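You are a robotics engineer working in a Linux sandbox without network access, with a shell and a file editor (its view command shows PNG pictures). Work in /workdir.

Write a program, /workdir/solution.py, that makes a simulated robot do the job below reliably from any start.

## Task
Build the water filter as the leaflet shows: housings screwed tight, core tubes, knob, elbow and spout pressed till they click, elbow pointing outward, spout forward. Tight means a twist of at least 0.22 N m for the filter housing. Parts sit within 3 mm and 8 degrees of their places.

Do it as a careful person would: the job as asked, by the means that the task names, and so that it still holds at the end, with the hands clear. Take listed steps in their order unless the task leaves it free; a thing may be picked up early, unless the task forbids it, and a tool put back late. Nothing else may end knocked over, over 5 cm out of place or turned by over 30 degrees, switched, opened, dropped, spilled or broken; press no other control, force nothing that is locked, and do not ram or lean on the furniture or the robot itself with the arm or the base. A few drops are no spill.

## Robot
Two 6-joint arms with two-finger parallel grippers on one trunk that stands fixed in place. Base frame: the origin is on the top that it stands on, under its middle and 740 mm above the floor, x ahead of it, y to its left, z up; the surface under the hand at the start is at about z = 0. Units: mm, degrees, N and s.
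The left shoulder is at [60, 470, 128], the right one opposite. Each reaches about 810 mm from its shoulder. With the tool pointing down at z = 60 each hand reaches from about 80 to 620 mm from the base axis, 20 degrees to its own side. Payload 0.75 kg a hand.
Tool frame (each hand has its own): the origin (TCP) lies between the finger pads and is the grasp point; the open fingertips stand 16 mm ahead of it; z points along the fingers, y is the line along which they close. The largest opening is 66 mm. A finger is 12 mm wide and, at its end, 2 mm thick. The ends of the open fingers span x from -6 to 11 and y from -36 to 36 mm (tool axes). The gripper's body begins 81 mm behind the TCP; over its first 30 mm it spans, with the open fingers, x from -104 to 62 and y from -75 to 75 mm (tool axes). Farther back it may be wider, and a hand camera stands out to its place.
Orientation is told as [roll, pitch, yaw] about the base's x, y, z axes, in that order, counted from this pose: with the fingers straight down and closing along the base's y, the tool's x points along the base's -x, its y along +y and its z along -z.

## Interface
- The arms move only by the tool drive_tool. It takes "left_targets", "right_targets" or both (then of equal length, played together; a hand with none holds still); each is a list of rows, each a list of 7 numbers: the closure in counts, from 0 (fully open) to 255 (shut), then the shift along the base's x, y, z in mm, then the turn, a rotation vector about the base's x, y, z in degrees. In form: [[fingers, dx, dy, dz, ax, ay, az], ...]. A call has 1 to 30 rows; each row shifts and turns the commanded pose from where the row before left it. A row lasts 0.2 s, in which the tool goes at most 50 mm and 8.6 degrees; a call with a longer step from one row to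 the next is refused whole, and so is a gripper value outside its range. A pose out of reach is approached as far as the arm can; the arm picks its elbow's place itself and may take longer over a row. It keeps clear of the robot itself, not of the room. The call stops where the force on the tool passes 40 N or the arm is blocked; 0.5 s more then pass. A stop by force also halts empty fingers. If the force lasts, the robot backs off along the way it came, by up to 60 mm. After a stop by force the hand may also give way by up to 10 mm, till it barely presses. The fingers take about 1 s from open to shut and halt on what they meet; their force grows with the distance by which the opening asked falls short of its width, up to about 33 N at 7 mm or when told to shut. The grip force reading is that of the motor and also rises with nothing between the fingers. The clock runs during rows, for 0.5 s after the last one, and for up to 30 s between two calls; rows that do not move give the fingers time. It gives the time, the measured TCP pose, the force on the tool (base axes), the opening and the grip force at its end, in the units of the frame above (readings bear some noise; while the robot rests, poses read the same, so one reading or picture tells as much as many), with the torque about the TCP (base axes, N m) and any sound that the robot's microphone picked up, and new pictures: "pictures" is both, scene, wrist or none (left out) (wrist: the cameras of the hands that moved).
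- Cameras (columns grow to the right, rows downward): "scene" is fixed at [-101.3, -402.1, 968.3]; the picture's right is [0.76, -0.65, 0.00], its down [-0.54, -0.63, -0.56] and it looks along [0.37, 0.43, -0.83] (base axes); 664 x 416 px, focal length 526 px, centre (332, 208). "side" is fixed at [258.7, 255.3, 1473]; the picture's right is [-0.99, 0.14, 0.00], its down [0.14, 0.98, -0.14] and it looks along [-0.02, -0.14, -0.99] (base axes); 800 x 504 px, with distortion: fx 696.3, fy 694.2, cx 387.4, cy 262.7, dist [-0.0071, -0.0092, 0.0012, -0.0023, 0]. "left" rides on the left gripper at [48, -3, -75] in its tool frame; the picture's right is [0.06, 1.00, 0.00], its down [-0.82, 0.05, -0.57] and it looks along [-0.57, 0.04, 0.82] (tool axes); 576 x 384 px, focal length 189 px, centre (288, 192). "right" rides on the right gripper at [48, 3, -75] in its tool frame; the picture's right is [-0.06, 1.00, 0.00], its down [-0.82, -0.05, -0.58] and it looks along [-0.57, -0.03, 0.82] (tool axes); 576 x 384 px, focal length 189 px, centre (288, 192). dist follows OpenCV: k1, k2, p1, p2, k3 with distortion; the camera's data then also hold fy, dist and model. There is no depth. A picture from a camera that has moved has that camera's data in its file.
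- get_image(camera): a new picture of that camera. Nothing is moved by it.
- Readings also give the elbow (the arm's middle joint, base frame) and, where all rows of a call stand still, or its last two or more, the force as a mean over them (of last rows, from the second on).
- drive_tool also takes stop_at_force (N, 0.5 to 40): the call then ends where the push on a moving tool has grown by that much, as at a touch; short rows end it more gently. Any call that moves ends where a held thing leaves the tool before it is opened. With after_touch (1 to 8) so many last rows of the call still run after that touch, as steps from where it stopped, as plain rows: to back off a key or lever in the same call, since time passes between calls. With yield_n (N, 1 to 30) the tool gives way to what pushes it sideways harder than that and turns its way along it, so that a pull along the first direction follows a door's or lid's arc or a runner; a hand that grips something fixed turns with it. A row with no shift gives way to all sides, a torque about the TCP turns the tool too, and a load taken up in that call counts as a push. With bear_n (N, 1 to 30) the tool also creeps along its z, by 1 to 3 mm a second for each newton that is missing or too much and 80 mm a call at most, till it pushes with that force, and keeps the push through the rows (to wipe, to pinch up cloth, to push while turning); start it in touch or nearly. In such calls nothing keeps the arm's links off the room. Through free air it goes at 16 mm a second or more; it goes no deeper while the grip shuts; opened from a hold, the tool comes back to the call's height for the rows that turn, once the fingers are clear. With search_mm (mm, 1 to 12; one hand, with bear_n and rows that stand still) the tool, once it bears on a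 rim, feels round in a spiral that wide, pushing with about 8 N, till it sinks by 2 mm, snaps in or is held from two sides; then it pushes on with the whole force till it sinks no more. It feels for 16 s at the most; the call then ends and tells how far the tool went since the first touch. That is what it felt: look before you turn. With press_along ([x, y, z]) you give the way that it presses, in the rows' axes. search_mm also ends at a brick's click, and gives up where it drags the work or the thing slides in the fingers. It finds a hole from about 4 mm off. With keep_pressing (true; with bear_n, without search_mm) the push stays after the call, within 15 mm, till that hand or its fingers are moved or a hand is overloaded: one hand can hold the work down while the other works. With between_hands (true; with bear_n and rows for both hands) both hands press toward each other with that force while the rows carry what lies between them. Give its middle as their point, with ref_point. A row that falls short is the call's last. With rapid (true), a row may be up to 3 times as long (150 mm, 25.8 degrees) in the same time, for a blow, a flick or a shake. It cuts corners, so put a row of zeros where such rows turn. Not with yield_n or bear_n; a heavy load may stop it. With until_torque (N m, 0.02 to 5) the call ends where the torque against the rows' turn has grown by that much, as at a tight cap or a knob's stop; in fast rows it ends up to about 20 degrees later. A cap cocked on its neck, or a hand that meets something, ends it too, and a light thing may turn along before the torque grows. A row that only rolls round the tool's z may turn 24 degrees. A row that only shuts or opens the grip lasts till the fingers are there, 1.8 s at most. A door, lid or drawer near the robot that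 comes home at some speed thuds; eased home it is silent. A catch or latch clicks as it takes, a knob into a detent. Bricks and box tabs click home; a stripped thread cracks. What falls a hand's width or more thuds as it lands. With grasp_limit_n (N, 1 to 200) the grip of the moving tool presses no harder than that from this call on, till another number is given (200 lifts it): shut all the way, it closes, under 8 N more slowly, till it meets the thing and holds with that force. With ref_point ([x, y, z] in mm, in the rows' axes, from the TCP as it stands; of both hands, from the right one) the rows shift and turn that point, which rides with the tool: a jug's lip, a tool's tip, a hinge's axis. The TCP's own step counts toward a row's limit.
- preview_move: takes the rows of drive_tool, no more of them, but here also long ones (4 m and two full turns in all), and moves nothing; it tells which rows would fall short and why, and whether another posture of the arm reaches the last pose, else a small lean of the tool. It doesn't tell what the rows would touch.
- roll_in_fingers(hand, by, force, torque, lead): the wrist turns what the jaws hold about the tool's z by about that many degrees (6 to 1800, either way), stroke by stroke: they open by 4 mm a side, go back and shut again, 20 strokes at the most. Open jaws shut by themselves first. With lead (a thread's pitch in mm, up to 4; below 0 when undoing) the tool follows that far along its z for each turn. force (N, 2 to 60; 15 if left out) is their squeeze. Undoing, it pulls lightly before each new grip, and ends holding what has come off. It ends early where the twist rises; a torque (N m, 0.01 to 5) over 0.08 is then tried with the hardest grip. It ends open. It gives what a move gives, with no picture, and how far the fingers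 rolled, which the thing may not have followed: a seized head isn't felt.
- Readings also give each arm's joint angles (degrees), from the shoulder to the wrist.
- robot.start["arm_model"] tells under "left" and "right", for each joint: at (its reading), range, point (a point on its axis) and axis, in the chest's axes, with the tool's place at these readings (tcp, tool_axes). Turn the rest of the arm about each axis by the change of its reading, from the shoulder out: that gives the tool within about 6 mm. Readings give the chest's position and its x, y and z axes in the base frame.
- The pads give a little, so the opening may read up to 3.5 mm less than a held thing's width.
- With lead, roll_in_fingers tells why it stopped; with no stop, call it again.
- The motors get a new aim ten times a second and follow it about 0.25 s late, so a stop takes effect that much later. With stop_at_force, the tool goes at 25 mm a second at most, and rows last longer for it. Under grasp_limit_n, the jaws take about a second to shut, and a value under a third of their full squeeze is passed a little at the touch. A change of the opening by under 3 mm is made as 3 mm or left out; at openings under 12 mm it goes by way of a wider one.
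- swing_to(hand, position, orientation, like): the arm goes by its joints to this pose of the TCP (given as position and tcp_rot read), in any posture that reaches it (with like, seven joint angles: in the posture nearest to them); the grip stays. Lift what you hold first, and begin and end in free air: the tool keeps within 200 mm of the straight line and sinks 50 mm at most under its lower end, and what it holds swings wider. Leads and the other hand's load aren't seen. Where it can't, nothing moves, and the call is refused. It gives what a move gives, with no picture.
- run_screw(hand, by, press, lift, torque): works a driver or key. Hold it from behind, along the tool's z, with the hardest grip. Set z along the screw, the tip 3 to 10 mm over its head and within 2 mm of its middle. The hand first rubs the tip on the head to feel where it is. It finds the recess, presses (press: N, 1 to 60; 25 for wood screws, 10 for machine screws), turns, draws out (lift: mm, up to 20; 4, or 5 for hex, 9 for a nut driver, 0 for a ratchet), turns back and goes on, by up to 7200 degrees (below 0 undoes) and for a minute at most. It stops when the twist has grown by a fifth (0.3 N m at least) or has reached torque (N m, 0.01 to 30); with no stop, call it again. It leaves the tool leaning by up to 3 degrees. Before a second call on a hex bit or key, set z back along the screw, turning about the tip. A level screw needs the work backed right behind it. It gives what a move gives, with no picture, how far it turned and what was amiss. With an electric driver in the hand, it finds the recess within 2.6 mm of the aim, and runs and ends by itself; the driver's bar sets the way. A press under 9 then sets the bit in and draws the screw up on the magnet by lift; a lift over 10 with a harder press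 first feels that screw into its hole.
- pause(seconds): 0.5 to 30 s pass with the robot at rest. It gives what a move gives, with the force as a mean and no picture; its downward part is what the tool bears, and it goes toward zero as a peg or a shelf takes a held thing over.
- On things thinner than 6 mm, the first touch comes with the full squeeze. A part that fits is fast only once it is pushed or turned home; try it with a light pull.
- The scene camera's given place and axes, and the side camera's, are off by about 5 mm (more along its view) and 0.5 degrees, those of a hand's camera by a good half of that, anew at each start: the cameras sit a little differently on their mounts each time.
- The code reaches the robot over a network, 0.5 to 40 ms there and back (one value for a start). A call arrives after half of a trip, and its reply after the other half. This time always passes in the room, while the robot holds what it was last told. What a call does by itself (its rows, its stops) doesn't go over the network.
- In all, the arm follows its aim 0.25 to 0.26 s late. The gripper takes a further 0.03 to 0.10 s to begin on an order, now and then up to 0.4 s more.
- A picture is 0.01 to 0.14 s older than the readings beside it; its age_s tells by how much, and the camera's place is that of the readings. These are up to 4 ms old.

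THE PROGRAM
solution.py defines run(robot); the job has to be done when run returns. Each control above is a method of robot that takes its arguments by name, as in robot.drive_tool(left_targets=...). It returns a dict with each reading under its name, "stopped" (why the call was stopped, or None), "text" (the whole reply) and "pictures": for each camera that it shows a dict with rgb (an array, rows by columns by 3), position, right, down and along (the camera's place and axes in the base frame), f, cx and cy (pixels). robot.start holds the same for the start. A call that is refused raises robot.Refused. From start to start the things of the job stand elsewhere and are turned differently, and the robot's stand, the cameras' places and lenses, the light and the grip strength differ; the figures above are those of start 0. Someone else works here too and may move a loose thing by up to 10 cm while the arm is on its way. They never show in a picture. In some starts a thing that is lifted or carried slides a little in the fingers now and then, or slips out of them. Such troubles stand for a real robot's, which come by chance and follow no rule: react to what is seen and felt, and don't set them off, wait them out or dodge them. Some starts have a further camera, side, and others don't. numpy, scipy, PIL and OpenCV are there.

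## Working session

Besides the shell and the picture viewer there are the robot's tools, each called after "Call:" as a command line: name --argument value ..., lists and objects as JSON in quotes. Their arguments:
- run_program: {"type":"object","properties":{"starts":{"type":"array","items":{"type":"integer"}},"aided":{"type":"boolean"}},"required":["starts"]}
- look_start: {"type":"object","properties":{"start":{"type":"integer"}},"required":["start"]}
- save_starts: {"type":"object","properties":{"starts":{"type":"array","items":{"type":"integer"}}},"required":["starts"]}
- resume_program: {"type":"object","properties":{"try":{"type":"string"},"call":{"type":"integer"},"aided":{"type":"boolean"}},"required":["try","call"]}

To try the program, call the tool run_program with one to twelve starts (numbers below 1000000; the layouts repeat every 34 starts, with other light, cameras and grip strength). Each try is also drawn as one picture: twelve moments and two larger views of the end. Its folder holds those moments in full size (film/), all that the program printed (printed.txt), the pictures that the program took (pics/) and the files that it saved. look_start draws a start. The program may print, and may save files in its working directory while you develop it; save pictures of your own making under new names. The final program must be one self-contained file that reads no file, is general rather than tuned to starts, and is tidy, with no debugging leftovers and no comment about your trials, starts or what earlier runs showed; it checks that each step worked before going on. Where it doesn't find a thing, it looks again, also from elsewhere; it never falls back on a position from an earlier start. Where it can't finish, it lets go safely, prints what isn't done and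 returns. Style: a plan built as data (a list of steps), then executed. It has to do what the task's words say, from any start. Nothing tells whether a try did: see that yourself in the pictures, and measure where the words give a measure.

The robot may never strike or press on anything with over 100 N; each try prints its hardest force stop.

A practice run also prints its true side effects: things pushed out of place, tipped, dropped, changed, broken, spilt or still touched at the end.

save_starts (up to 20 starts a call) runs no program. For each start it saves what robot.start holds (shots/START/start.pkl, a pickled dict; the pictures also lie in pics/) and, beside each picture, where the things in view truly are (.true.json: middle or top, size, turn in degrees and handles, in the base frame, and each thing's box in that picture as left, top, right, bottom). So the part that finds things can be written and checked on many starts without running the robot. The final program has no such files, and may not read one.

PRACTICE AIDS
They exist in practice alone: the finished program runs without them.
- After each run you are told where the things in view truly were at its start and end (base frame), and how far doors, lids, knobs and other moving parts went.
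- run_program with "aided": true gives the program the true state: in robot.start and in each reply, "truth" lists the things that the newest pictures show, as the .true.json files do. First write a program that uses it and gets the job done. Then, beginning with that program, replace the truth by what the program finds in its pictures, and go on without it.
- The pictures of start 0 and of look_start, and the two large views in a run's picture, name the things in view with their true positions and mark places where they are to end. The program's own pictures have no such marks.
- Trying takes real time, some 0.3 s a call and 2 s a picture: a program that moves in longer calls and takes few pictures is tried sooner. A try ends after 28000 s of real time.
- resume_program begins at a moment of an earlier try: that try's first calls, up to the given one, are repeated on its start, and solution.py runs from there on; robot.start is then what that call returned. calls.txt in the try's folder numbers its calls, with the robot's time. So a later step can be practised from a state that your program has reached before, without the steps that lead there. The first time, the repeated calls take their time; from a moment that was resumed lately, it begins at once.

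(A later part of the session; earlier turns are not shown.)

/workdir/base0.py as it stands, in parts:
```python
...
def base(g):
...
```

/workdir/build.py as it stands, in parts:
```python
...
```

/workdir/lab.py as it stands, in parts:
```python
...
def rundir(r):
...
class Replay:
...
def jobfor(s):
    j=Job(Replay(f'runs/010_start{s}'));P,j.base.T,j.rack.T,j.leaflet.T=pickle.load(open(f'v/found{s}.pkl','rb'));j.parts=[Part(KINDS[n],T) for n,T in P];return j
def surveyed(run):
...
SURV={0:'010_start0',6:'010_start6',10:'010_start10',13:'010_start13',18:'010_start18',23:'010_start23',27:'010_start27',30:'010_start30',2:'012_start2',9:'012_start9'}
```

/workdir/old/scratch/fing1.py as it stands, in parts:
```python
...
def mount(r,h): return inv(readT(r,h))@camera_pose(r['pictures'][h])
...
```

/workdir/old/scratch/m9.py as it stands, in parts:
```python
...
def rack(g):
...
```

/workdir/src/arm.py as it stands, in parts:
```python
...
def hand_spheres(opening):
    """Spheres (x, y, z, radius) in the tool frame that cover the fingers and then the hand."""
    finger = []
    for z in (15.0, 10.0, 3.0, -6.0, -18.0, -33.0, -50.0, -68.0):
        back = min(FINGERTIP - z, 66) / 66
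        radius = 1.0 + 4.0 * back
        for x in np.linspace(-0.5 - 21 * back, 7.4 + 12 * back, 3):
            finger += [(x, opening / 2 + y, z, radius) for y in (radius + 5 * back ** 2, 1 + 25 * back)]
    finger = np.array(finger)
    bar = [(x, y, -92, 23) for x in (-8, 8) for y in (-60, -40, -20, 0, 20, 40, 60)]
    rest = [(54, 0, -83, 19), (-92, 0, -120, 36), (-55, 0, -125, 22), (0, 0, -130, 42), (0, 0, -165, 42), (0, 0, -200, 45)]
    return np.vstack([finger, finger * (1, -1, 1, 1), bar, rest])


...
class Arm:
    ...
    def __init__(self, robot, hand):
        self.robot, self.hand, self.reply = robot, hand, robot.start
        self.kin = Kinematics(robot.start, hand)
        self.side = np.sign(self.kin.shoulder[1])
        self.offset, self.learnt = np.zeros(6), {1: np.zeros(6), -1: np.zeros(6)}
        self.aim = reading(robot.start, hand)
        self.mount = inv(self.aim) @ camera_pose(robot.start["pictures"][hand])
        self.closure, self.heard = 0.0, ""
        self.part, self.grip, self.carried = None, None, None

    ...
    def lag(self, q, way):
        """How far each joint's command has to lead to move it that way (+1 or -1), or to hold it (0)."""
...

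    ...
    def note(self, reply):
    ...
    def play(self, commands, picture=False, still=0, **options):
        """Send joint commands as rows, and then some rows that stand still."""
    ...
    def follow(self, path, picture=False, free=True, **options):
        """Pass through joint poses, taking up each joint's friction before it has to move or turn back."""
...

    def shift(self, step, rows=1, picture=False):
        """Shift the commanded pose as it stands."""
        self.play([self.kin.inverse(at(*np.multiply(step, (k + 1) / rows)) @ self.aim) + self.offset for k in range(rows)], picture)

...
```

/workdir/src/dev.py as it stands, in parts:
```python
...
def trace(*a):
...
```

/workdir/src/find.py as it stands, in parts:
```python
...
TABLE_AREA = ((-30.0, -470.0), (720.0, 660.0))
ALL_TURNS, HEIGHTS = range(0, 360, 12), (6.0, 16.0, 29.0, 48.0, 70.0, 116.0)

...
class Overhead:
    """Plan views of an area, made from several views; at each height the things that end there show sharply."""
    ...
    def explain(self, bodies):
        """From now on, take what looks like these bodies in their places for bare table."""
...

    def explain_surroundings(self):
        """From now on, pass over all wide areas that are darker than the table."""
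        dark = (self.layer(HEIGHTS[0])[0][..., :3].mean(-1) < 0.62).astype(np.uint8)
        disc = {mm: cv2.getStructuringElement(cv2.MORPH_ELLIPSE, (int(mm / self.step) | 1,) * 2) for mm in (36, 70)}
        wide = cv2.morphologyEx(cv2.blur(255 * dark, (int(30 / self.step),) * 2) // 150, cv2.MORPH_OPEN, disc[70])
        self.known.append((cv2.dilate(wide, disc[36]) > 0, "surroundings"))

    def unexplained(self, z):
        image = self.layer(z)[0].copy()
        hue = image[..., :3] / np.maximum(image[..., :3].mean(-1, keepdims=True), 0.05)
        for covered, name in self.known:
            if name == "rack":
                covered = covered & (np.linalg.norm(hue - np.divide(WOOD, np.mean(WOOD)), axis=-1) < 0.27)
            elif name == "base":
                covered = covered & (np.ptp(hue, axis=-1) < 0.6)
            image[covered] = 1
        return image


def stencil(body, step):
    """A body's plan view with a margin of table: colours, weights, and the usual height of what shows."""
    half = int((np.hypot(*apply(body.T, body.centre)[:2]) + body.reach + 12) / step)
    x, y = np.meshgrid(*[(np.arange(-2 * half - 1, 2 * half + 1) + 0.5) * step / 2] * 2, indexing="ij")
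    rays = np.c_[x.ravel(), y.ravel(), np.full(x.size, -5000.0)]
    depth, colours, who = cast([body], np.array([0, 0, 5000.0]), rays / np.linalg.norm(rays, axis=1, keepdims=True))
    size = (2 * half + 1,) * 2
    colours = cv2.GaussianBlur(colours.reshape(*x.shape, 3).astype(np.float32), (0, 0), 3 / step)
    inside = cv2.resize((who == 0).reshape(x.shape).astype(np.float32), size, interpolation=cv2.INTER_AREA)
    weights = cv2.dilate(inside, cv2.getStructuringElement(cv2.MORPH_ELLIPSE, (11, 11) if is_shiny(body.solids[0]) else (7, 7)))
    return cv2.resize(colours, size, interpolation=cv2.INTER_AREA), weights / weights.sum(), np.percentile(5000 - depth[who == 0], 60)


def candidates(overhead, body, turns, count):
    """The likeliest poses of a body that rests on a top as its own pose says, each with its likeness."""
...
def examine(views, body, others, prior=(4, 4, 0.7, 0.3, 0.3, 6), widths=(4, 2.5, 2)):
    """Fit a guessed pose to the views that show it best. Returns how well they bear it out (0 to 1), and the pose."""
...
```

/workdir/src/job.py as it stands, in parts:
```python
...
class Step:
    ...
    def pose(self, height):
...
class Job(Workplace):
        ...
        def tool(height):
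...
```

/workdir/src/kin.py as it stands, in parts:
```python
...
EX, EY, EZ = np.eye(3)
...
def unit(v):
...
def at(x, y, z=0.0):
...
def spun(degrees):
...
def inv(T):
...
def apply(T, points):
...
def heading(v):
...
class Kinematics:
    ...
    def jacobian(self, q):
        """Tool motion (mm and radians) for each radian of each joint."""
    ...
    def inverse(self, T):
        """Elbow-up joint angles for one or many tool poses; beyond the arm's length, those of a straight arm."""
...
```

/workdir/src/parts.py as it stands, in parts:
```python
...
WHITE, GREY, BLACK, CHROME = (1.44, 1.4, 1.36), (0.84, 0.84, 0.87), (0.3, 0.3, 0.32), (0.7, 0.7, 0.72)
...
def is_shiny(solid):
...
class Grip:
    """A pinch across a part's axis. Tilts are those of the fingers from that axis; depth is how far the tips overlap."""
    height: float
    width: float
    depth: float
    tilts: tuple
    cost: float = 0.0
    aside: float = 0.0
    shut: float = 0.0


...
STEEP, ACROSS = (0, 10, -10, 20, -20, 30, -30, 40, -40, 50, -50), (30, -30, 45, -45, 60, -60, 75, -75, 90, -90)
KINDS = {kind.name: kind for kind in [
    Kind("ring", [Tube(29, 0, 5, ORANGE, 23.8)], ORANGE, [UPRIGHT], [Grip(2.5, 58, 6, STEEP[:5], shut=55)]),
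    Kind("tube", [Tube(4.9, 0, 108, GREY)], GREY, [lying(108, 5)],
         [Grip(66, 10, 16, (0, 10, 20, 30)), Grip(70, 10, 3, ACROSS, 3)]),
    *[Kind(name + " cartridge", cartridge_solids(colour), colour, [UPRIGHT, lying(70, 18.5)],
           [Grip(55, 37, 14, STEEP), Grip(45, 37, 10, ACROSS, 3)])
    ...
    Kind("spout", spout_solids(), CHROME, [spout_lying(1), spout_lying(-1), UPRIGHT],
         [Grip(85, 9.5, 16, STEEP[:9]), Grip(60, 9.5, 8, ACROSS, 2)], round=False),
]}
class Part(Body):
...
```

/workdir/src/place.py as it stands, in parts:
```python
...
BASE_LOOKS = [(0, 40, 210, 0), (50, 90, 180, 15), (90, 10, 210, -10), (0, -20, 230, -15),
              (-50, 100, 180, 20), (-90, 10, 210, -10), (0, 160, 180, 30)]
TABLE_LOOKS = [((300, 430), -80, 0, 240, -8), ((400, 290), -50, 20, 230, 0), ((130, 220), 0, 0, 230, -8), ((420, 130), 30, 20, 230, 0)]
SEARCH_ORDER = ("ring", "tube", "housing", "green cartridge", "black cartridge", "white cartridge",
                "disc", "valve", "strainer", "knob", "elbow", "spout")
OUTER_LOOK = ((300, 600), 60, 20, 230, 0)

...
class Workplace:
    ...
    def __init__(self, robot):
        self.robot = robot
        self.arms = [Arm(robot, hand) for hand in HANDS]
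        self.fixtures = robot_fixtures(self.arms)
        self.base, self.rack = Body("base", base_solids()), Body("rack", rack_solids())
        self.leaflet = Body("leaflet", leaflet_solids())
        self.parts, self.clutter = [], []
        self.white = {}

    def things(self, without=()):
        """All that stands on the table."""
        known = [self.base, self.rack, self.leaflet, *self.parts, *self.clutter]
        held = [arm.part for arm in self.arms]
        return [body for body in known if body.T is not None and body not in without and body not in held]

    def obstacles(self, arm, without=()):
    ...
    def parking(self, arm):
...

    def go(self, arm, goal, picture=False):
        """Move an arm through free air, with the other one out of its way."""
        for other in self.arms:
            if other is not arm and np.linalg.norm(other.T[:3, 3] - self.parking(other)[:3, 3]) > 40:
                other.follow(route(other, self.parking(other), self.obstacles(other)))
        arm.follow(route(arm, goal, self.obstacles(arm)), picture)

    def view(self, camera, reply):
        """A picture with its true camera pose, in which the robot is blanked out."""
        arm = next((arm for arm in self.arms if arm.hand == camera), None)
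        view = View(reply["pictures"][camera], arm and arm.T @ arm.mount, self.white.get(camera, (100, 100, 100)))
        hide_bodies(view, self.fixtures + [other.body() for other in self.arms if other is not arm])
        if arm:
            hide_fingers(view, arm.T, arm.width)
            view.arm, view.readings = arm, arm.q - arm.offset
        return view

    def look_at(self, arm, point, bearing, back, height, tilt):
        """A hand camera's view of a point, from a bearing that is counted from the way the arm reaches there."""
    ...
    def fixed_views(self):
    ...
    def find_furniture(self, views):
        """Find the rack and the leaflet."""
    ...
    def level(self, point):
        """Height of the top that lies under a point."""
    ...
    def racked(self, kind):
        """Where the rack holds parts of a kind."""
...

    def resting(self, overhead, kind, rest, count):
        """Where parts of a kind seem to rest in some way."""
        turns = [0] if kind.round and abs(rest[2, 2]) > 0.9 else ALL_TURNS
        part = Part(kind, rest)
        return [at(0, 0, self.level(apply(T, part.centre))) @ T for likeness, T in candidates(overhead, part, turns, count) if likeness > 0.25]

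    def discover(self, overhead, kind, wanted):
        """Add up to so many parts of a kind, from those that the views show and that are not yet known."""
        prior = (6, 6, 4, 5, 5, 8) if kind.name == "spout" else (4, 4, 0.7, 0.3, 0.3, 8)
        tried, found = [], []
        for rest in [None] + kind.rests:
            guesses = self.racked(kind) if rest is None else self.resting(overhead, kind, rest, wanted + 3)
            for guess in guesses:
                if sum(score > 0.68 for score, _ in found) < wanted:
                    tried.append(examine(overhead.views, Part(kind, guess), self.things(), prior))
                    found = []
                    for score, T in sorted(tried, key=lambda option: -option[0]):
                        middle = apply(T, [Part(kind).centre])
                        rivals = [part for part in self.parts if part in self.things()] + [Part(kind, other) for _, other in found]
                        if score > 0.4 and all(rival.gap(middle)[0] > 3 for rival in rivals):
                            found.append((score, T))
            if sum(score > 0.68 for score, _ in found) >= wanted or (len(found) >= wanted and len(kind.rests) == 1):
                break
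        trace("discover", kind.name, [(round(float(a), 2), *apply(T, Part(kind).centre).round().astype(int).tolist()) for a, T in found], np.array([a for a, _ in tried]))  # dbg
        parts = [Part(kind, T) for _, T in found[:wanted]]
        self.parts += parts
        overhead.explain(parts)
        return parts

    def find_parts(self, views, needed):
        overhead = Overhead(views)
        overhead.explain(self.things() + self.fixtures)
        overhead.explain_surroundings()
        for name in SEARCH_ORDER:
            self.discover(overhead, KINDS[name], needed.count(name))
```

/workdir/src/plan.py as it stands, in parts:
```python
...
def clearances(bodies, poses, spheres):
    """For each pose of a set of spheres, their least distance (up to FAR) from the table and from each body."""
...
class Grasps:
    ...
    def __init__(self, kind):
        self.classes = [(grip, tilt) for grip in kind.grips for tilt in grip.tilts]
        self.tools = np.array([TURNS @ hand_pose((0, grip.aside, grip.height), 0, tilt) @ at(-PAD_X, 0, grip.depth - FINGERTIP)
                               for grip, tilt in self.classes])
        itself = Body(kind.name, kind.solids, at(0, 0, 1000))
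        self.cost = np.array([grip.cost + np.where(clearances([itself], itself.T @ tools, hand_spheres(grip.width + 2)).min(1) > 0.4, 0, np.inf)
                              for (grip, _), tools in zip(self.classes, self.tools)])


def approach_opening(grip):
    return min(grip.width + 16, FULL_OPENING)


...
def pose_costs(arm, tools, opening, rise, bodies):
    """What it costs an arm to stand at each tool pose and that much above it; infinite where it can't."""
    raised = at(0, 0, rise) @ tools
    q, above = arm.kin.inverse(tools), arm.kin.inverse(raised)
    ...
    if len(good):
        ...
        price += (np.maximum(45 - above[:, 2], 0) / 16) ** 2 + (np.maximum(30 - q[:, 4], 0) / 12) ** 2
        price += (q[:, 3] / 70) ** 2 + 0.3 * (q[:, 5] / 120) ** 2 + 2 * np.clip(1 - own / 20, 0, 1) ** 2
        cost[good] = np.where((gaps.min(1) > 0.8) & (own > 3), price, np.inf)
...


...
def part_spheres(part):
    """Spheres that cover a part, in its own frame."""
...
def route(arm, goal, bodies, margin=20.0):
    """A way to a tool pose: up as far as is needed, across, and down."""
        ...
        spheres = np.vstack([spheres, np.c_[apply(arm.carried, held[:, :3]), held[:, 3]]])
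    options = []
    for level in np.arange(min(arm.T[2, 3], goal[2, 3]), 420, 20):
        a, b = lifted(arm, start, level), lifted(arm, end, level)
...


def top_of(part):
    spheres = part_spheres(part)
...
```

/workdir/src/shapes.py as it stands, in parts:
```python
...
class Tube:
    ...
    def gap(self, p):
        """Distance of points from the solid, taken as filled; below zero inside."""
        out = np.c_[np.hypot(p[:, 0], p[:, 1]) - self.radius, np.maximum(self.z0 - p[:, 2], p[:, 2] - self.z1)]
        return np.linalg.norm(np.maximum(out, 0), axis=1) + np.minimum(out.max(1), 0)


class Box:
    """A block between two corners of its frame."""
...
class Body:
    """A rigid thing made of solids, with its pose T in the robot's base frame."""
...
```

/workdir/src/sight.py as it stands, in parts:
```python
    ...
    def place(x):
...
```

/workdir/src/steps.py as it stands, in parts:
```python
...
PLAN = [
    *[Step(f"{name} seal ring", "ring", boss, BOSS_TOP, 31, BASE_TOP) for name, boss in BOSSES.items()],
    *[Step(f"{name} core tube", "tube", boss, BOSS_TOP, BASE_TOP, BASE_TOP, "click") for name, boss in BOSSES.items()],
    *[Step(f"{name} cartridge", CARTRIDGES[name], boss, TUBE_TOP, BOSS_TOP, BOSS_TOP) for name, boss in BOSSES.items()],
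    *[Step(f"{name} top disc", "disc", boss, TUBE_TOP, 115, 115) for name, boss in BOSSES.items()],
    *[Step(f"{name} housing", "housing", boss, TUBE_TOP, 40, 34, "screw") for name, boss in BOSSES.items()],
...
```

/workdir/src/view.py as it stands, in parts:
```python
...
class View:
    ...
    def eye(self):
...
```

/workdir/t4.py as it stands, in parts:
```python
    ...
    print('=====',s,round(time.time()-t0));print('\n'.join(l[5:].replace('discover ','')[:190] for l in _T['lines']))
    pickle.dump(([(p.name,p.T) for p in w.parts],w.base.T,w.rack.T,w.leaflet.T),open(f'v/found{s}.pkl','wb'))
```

View /workdir/v/a.png

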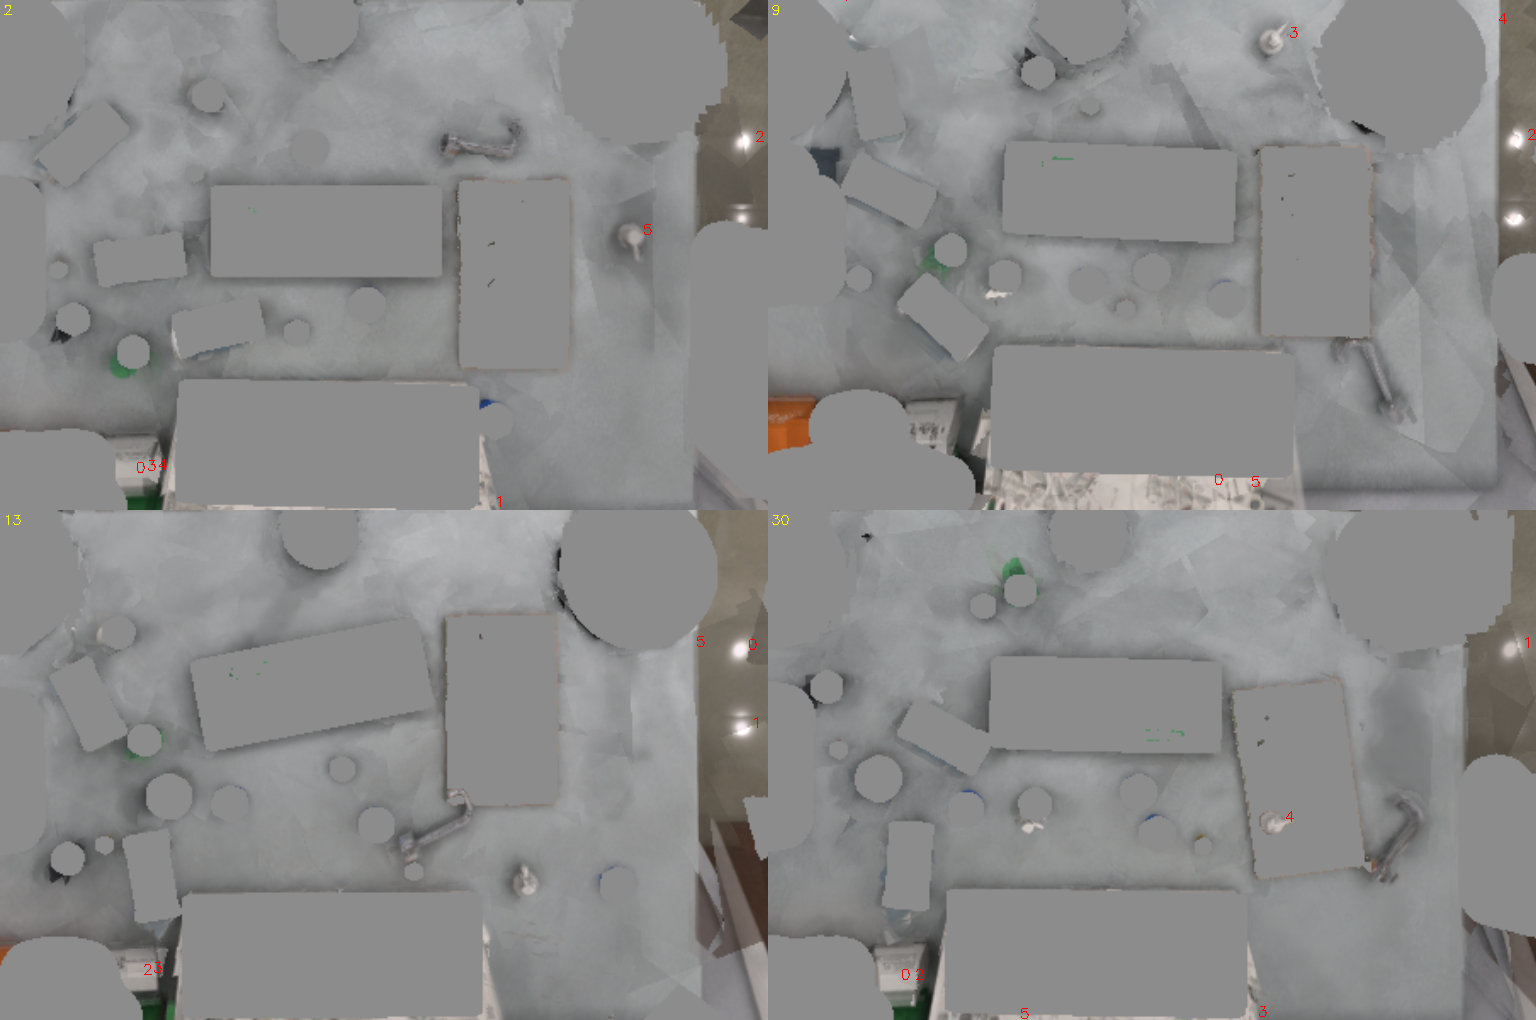

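```bash
cd /workdir; python - <<'E'
def sub(f,a,b,n=1):
    s=open(f).read(); assert a in s,(f,a); open(f,'w').write(s.replace(a,b,n))
s=open('src/find.py').read()
a=s.index('    def explain_surroundings');b=s.index('    def unexplained')
s=s[:a]+'''    def surroundings(self):
        """All wide areas that look unlike the table and are not yet explained."""
        colours = self.unexplained(HEIGHTS[0])[..., :3]
        grey = np.maximum(colours.mean(-1), 0.05)
        odd = ((grey < 0.62) | (np.ptp(colours, axis=-1) > 0.22 * grey)).astype(np.uint8)
        disc = cv2.getStructuringElement(cv2.MORPH_ELLIPSE, (int(75 / self.step) | 1,) * 2)
        return cv2.morphologyEx(cv2.blur(255 * odd, (int(30 / self.step),) * 2) // 150, cv2.MORPH_OPEN, disc)

    def explain_surroundings(self):
        """From now on, pass over the surroundings."""
        disc = cv2.getStructuringElement(cv2.MORPH_ELLIPSE, (int(36 / self.step) | 1,) * 2)
        self.known.append((cv2.dilate(self.surroundings(), disc) > 0, "surroundings"))

'''+s[b:]
open('src/find.py','w').write(s)
sub('src/find.py','''    colours = cv2.GaussianBlur(colours.reshape(*x.shape, 3).astype(np.float32), (0, 0), 3 / step)
    inside = cv2.resize((who == 0).reshape(x.shape).astype(np.float32), size, interpolation=cv2.INTER_AREA)
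''','''    covered = (who == 0).reshape(x.shape).astype(np.float32)
    shade = 1 - HALO * (1 - covered) * cv2.GaussianBlur(covered, (0, 0), 10 / step)
    colours = cv2.GaussianBlur(colours.reshape(*x.shape, 3).astype(np.float32) * shade[..., None], (0, 0), 3 / step)
    inside = cv2.resize(covered, size, interpolation=cv2.INTER_AREA)
''')
sub('src/find.py','''ALL_TURNS, HEIGHTS''','''HALO = 0.5
ALL_TURNS, HEIGHTS''')
E
cat > t10.py <<'E'
exec(open('lab.py').read())
TRUE={0:(564,383),6:(299,464),10:(382,223),13:(520,305),18:(174,125),23:(443,162),27:(438,395),30:(428,275),2:(315,460),9:(25,280)}
for s in map(int,sys.argv[1:]):
    j,V=surveyed(SURV[s]);j.find_furniture(V);o=Overhead(V);o.explain(j.things()+j.fixtures);o.explain_surroundings()
    for name in SEARCH_ORDER[:-2]: j.discover(o,KINDS[name],[st.kind for st in PLAN].count(name))
    out=[len(j.parts)]
    for HALO in (0,.5,1):
        C=candidates(o,Part(KINDS['elbow'],np.eye(4)),ALL_TURNS,14);k=int(np.argmin([np.hypot(*(T[:2,3]-TRUE[s])) for a,T in C]))
        T=at(0,0,j.level(C[k][1][:3,3]))@C[k][1];sc,T2=examine(V,Part(KINDS['elbow'],T),j.things(),(4,4,.7,.3,.3,8))
        out.append((k,round(float(C[k][0]),2),round(float(C[k==0 and 1 or 0][0]),2),int(np.hypot(*(T[:2,3]-TRUE[s]))),round(float(sc),2),int(heading(T2[:3,0]))))
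    HALO=.5;print(s,out,apply(inv(j.rack.T),T[:3,3]).round())
E
python t10.py 0 6 10 13 18 > /tmp/a.txt & python t10.py 23 27 30 2 9 > /tmp/b.txt; wait; cat /tmp/a.txt /tmp/b.txt
```

```text
0 [18, (2, 0.55, 0.62, 5, 0.62, 95), (2, 0.56, 0.59, 5, 0.62, 95), (2, 0.54, 0.62, 5, 0.61, 95)] [  4. 265.  -3.]
6 [18, (3, 0.51, 0.54, 5, 0.69, 133), (0, 0.58, 0.58, 5, 0.69, 133), (1, 0.6, 0.62, 5, 0.69, 133)] [-176.  -50.   -1.]
10 [18, (0, 0.7, 0.61, 7, 0.75, -2), (0, 0.76, 0.57, 7, 0.75, -2), (0, 0.76, 0.58, 7, 0.75, -2)] [170.  12.  -0.]
13 [18, (6, 0.47, 0.62, 9, 0.37, -159), (6, 0.48, 0.69, 0, 0.67, -170), (3, 0.47, 0.73, 0, 0.67, -170)] [-33. 257.  -0.]
18 [18, (1, 0.66, 0.7, 6, 0.77, -150), (0, 0.71, 0.67, 6, 0.77, -150), (0, 0.71, 0.66, 6, 0.77, -150)] [ 190. -243.   -3.]
23 [18, (3, 0.56, 0.71, 8, 0.54, 132), (2, 0.58, 0.7, 9, 0.53, 133), (2, 0.57, 0.7, 9, 0.53, 133)] [120. 201.  -1.]
27 [18, (2, 0.53, 0.66, 7, 0.72, -178), (1, 0.57, 0.62, 7, 0.72, -178), (1, 0.56, 0.59, 7, 0.72, -178)] [-111.   61.    0.]
30 [18, (4, 0.46, 0.68, 0, 0.77, 97), (4, 0.46, 0.71, 0, 0.77, 97), (4, 0.43, 0.71, 0, 0.77, 97)] [45. 53.  7.]
2 [18, (5, 0.46, 0.63, 0, 0.65, 12), (2, 0.54, 0.57, 0, 0.65, 12), (1, 0.57, 0.62, 0, 0.65, 12)] [-172.  -61.    1.]
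9 [18, (3, 0.51, 0.58, 0, 0.28, -97), (3, 0.5, 0.6, 7, 0.65, -5), (7, 0.42, 0.65, 3, 0.27, -89)] [  55. -304.   -1.]
```

```bash
cd /workdir; python - <<'E'
def sub(f,a,b,n=1):
    s=open(f).read(); assert a in s,(f,a); open(f,'w').write(s.replace(a,b,n))
def cut(f,a,b,new):
    s=open(f).read(); i=s.index(a); j=s.index(b,i) if b else len(s); open(f,'w').write(s[:i]+new+s[j:])
sub('src/find.py','HALO = 0.5\n','');sub('src/find.py','1 - HALO * (1','1 - 0.5 * (1')
# shapes: wide bores are hollow
sub('src/shapes.py','''        """Distance of points from the solid, taken as filled; below zero inside."""
        out = np.c_[np.hypot(p[:, 0], p[:, 1]) - self.radius, np.maximum(self.z0 - p[:, 2], p[:, 2] - self.z1)]
''','''        """Distance of points from the solid; below zero inside. Only a thin ring counts as hollow."""
        r = np.hypot(p[:, 0], p[:, 1])
        across = np.maximum(r - self.radius, self.bore - r) if self.bore > 4 * (self.z1 - self.z0) else r - self.radius
        out = np.c_[across, np.maximum(self.z0 - p[:, 2], p[:, 2] - self.z1)]
''')
sub('src/parts.py','''    aside: float = 0.0
    shut: float = 0.0
''','''    aside: float = 0.0
''')
sub('src/parts.py','[Grip(2.5, 58, 6, STEEP[:5], shut=55)]','[Grip(2.5, 6, 2.5, STEEP[:3], aside=aside) for aside in (26.4, -26.4)]')
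sub('src/parts.py','Grip(60, 9.5, 8, ACROSS, 2)]','*[Grip(height, 9.5, 8, ACROSS, 2) for height in (45, 60, 75)]]')
# plan
cut('src/plan.py','        itself = Body(kind.name','def approach_opening','''        itself = Body(kind.name, kind.solids, at(0, 0, 1000))
        self.cost = np.full(self.tools.shape[:2], np.inf)
        for row, (grip, _) in enumerate(self.classes):
            self.cost[row, clearances([itself], itself.T @ self.tools[row], hand_spheres(grip.width + 2)).min(1) > 0.3] = grip.cost


''')
sub('src/arm.py','rest = [(54, 0, -83, 19),','rest = [(54, 0, -83, 25),')
sub('src/plan.py','''        price += (q[:, 3] / 70) ** 2''','''        price += (np.maximum(tools[good, 2, :3] @ arm.mount[:3, 2] + 0.55, 0) / 0.4) ** 2
        price += (q[:, 3] / 70) ** 2''')
sub('src/plan.py','''    options = []
    for level in''','''    if np.linalg.norm(goal[:2, 3] - arm.T[:2, 3]) > 120:
        bodies = bodies + [Body("loose things", [Box((-900, -900, 0), (900, 900, 60), GREY)], np.eye(4))]
    options = []
    for level in''')
cut('src/plan.py','def top_of(part)',None,'''def backed_off(tool, part, clear):
    """A tool pose drawn back and up until its fingers are clear of a part by so much."""
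    poses = np.array([at(*unit(EZ - tool[:3, 2]) * way) @ tool for way in range(6, 160, 2)])
    return poses[np.argmax(clearances([part], poses, hand_spheres(0)).min(1) >= clear)]
''')
# arm
cut('src/arm.py','    def shift(self',None,'''    def rub(self, point, reach):
        """Zigzag a point of the tool over a patch with the waist and the wrist, while it goes on pressing."""
        q, middle = self.q, self.kin.inverse(self.aim) + self.offset
        J = np.radians(self.kin.jacobian(q))
        levers = np.linalg.norm((J[:3] + np.cross(J[3:].T, self.T[:3, :3] @ point).T)[:2], axis=0)
        middle[0] = q[0] + self.lag(q, 0)[0]
        commands = np.tile(middle, (int(11 * reach) + 2, 1))
        commands[:-2, 0] += np.linspace(-1, 1, len(commands) - 2) * (reach / levers[0] + 0.15)
        commands[:-2, 4] += np.resize([1, 1, 0, -1, -1, 0], len(commands) - 2) * (reach / max(levers[4], 2) + 0.45)
        self.play(commands)

    def roll(self, degrees, pace, **options):
        """Turn the tool about its own z by so many degrees a row. Returns whether a torque stopped it."""
        count = int(abs(degrees) / pace) + 1
        row = [self.closure, 0.0, 0.0, 0.0, *(self.aim[:3, 2] * degrees / count).tolist()]
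        self.aim = self.aim @ spun(degrees)
        return bool(self.note(self.robot.drive_tool(**{self.hand + "_targets": [row] * count}, **options))["stopped"])

    def twist(self):
        """The torque with which the tool turns something about its z."""
        return -float(np.dot(self.reply[self.hand + "_wrist_torque"], self.T[:3, 2]))
''')
sub('src/arm.py','self.part, self.grip, self.carried = None, None, None','self.part, self.grip, self.pinch, self.carried = None, None, None, None')
# place
cut('src/place.py','    def resting(self',None,'''    def resting(self, overhead, kind, rest, count):
        """Where parts of a kind seem to rest in some way, each with its likeness."""
        turns = [0] if kind.round and abs(rest[2, 2]) > 0.9 else ALL_TURNS
        part = Part(kind, rest)
        return [(likeness, at(0, 0, self.level(apply(T, part.centre))) @ T)
                for likeness, T in candidates(overhead, part, turns, count) if likeness > 0.25]

    def weigh(self, views, kind, likeness, guess):
        """How well some views bear out a guessed part, and its refined pose."""
        if is_shiny(kind.solids[0]):
            score, T = examine(views, Part(kind, guess), self.things(), (6, 6, 4, 5, 5, 8))
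            return score + 0.8 * np.clip(likeness - 0.55, -0.1, 0.15), T
        tried = [examine(views, Part(kind, guess), self.things())]
        if not kind.round and 0.18 < tried[0][0] < 0.6:
            tried += [examine(views, Part(kind, guess @ spun(yaw)), self.things()) for yaw in range(30, 360, 30)]
        return max(tried, key=lambda option: option[0])

    def discover(self, overhead, kind, wanted, least=0.38):
        """Add up to so many parts of a kind, from those that the views show and that are not yet known."""
        tried, found = [], []
        for rest in [None] + kind.rests:
            guesses = [(0.55, T) for T in self.racked(kind)] if rest is None else self.resting(overhead, kind, rest, wanted + 8)
            for likeness, guess in guesses:
                if sum(score > 0.62 for score, _ in found) < wanted:
                    tried.append(self.weigh(overhead.views, kind, likeness, guess))
                    found = []
                    for score, T in sorted(tried, key=lambda option: -option[0]):
                        part = Part(kind, T)
                        rivals = [other for other in self.parts if other in self.things()] + [other for _, other in found]
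                        if score > least and not any(overlap(part, rival) for rival in rivals):
                            found.append((score, part))
            if sum(score > (0.62 if rest is not None else 0.45) for score, _ in found) >= wanted:
                break
        trace("discover", kind.name, [(round(float(a), 2), *apply(p.T, p.centre).round().astype(int).tolist()) for a, p in found[:5]], np.sort([a for a, _ in tried])[::-1][:8])  # dbg
        parts = [part for _, part in found[:wanted]]
        self.parts += parts
        overhead.explain(parts)
        return parts

    def find_parts(self, views, needed):
        overhead = Overhead(views)
        overhead.explain(self.things() + self.fixtures)
        self.clutter = [Surroundings(overhead)]
        overhead.explain_surroundings()
        for name in SEARCH_ORDER:
            if name in needed:
                self.discover(overhead, KINDS[name], needed.count(name))

    def search_near(self, kind, point):
        """Look for a part within about a hand's length of a point."""
        views = []
        for arm in sorted(self.arms, key=lambda arm: abs(np.linalg.norm(point[:2] - arm.kin.shoulder[:2]) - 330))[:1]:
            for look in NEAR_LOOKS:
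                views += self.look_at(arm, point[:2], *look)
                if len(views) > 1:
                    overhead = Overhead(views, (point[:2] - 200, point[:2] + 200))
                    overhead.explain(self.things() + self.fixtures)
                    if self.discover(overhead, kind, 1, 0.55 if len(views) < 4 else 0.42):
                        return True
        return False

    def search_table(self, kind):
        """Look for a part all over the table."""
        views = []
        for arm in self.arms:
            for point, *look in [OUTER_LOOK] * int(arm.side > 0) + TABLE_LOOKS:
                views += self.look_at(arm, np.array(point) * (1, arm.side) + self.chance.uniform(-40, 40, 2), *look)
            views += self.look_at(arm, self.base.T[:2, 3], *BASE_LOOKS[0])
        self.park(self.arms)
        overhead = Overhead(self.fixed_views() + views)
        overhead.explain(self.things() + self.fixtures)
        overhead.explain_surroundings()
        guesses = self.discover(overhead, kind, 3, 0.2)
        self.parts = [part for part in self.parts if part not in guesses]
        return any(self.search_near(kind, apply(guess.T, guess.centre)) for guess in guesses)
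''')
sub('src/place.py','''OUTER_LOOK =''','''NEAR_LOOKS = [(0, 50, 190, 0), (70, 70, 170, 5), (-70, 70, 170, 5), (0, -40, 200, -15), (0, 140, 160, 15)]
OUTER_LOOK =''')
sub('src/place.py','''        self.white = {}
''','''        self.white, self.chance = {}, np.random.default_rng(0)
''')
cut('src/place.py','    def go(self, arm','    def view(self','''    def park(self, arms):
        for arm in arms:
            if np.linalg.norm(arm.T[:3, 3] - self.parking(arm)[:3, 3]) > 40:
                arm.follow(route(arm, self.parking(arm), self.obstacles(arm)))

    def go(self, arm, goal, picture=False):
        """Move an arm through free air, with the other one out of its way."""
        self.park([other for other in self.arms if other is not arm])
        arm.follow(route(arm, goal, self.obstacles(arm)), picture)

''')
sub('src/place.py','self.leaflet, *self.parts, *self.clutter]','self.leaflet, *self.parts]')
sub('src/find.py','''def stencil(''','''class Surroundings:
    """What lies round the work, such as trays and bins: a low obstacle of unknown shape."""

    def __init__(self, overhead):
        self.corner, self.step = np.array([overhead.x[0, 0], overhead.y[0, 0]]), overhead.step
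        self.distance = cv2.distanceTransform(1 - overhead.surroundings(), cv2.DIST_L2, 3) * overhead.step

    def gap(self, points, height=45.0):
        cells = np.clip(np.rint((points[:, :2] - self.corner) / self.step).astype(int), 0, np.array(self.distance.shape) - 1)
        return np.hypot(self.distance[cells[:, 0], cells[:, 1]], np.maximum(points[:, 2] - height, 0))


def overlap(part, other):
    """Whether two parts would take up much the same room."""
    return np.mean(other.gap(apply(part.T, part_spheres(part)[:, :3])) < 1.5) > 0.2 or (
        part.kind is other.kind and np.linalg.norm(apply(part.T, part.centre) - apply(other.T, other.centre)) < 0.6 * part.reach)


def stencil(''')
sub('src/place.py','self.clutter = [Surroundings(overhead)]','self.surroundings = Surroundings(overhead)')
sub('src/place.py','self.parts, self.clutter = [], []','self.parts, self.surroundings = [], None')
E
grep -n "clutter" src/*.py; python - <<'E'
s=open('/workdir/t4.py').read().replace("Replay(f'runs/010_start{s}')","Replay(rundir(SURV[s]))").replace("w.leaflet.T),","w.leaflet.T,w.surroundings.__dict__),")
open('/workdir/t4.py','w').write(s)
s=open('/workdir/lab.py').read().replace("j=Job(Replay(f'runs/010_start{s}'));P,j.base.T,j.rack.T,j.leaflet.T=","j=Job(Replay(rundir(SURV[s])));j.surroundings=Surroundings.__new__(Surroundings);P,j.base.T,j.rack.T,j.leaflet.T,j.surroundings.__dict__=")
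open('/workdir/lab.py','w').write(s)
E
python t4.py 0 6 10 13 2 > /tmp/a.txt & python t4.py 18 23 27 30 9 > /tmp/b.txt; wait; cat /tmp/a.txt /tmp/b.txt | grep -E "===|spout|elbow|hous|tube|Error|line" | cut -c1-170
```

```text
===== 0 10
tube [(0.85, 201, 268, 62), (0.84, 255, 279, 63), (0.69, 310, 289, 63)] [0.85 0.84 0.69]
housing [(0.8, 515, -274, 27), (0.78, 71, -153, 29), (0.72, 379, -305, 28)] [0.8  0.78 0.72]
elbow [(0.62, 564, 383, 16)] [0.62 0.12 0.  ]
spout [(0.65, 436, 288, 14)] [0.65 0.21 0.19 0.18 0.18 0.18 0.18 0.18]
===== 6 14
tube [(0.89, 215, 247, 63), (0.87, 270, 241, 64), (0.73, 324, 236, 64)] [0.89 0.87 0.73]
housing [(0.72, 178, -258, 28), (0.6, 496, -254, 30), (0.59, 333, -351, 29)] [0.72 0.6  0.59 0.28 0.22 0.2  0.18 0.17]
elbow [(0.69, 299, 464, 16)] [0.69]
spout [(0.55, 572, 349, 6)] [0.55 0.34 0.33 0.26 0.25 0.23 0.22 0.22]
===== 10 14
tube [(0.65, 252, 344, 63), (0.55, 307, 345, 63), (0.48, 363, 345, 63)] [0.65 0.55 0.48]
housing [(0.64, 475, -160, 28), (0.53, 110, -182, 29), (0.52, 361, -229, 28)] [0.64 0.53 0.52 0.28 0.28 0.22 0.2  0.19]
elbow [(0.75, 382, 223, 16)] [0.75]
spout [(0.55, 485, 344, 95)] [0.55 0.52 0.47 0.47 0.46 0.45 0.44 0.44]
===== 13 14
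tube [(0.85, 264, 225, 63), (0.82, 210, 225, 63), (0.79, 155, 223, 63)] [0.85 0.82 0.79]
housing [(0.66, 251, -342, 30), (0.66, 510, -248, 29), (0.56, 390, -223, 61)] [0.66 0.66 0.56 0.17 0.16 0.15 0.15 0.14]
elbow [(0.67, 515, 302, 16)] [0.67 0.24 0.22 0.22 0.12 0.09 0.09]
spout [(0.56, 414, 192, 8)] [0.56 0.31 0.28 0.21 0.19 0.17 0.17 0.16]
===== 2 14
tube [(0.84, 376, 244, 62), (0.75, 267, 244, 62), (0.59, 319, 243, 62)] [0.84 0.75 0.59]
housing [(0.73, 177, -346, 29), (0.72, 448, -147, 28), (0.62, 349, -262, 29)] [0.73 0.72 0.62 0.33 0.23 0.18 0.15 0.15]
elbow [(0.65, 323, 459, 15)] [0.65 0.23 0.1 ]
spout [(0.62, 170, 267, 7)] [0.62 0.41 0.31 0.24 0.24 0.22 0.21 0.19]
===== 18 14
tube [(0.83, 279, 299, 63), (0.78, 332, 309, 63), (0.77, 386, 320, 64)] [0.83 0.78 0.77]
housing [(0.69, 332, -185, 28), (0.67, 450, -319, 28), (0.67, 132, -240, 29)] [0.69 0.67 0.67]
elbow [(0.77, 174, 125, 15)] [0.77]
spout [] [0.33 0.29 0.25 0.25 0.24 0.22 0.22 0.22]
===== 23 13
tube [(0.83, 145, 246, 63), (0.68, 199, 244, 62), (0.49, 256, 241, 63)] [0.83 0.68 0.49]
housing [(0.78, 348, -341, 30), (0.69, 490, -285, 30), (0.65, 303, -69, 30)] [0.78 0.69 0.65]
elbow [(0.53, 443, 162, 15)] [0.53 0.31 0.28 0.17 0.13 0.12 0.08 0.06]
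spout [(0.46, 433, 370, 10)] [0.46 0.35 0.31 0.3  0.25 0.24 0.24 0.23]
===== 27 15
tube [(0.85, 271, 244, 62), (0.8, 381, 242, 62), (0.77, 327, 243, 62)] [0.85 0.8  0.77]
housing [(0.72, 298, -247, 28), (0.63, 243, -374, 27), (0.56, 432, -319, 58)] [0.72 0.63 0.56 0.24 0.23 0.22 0.22 0.21]
elbow [(0.72, 438, 395, 16)] [0.72 0.08]
spout [(0.45, 582, 327, 10), (0.4, 693, -231, 88)] [0.45 0.4  0.31 0.31 0.29 0.27 0.25 0.22]
===== 30 13
tube [(0.79, 264, 253, 62), (0.73, 377, 269, 62), (0.56, 322, 262, 62)] [0.79 0.73 0.56]
housing [(0.75, 301, -212, 28), (0.66, 489, -264, 27), (0.59, 364, -308, 60)] [0.75 0.66 0.59 0.17 0.17 0.16 0.15 0.14]
elbow [(0.77, 426, 275, 22)] [0.77 0.3  0.26 0.12 0.  ]
spout [(0.51, 426, 462, 12)] [0.51 0.37 0.32 0.28 0.27 0.25 0.24 0.23]
===== 9 10
tube [(0.87, 327, 292, 63), (0.83, 216, 292, 63), (0.8, 272, 292, 62)] [0.87 0.83 0.8 ]
housing [(0.78, 104, -315, 28), (0.77, 437, -211, 28), (0.69, 249, -296, 28)] [0.78 0.77 0.69]
elbow [(0.65, 35, 271, 16)] [0.65 0.21 0.2  0.  ]
spout [(0.67, 500, 401, 8)] [0.67 0.22 0.19 0.19 0.18 0.18 0.18 0.17]
```

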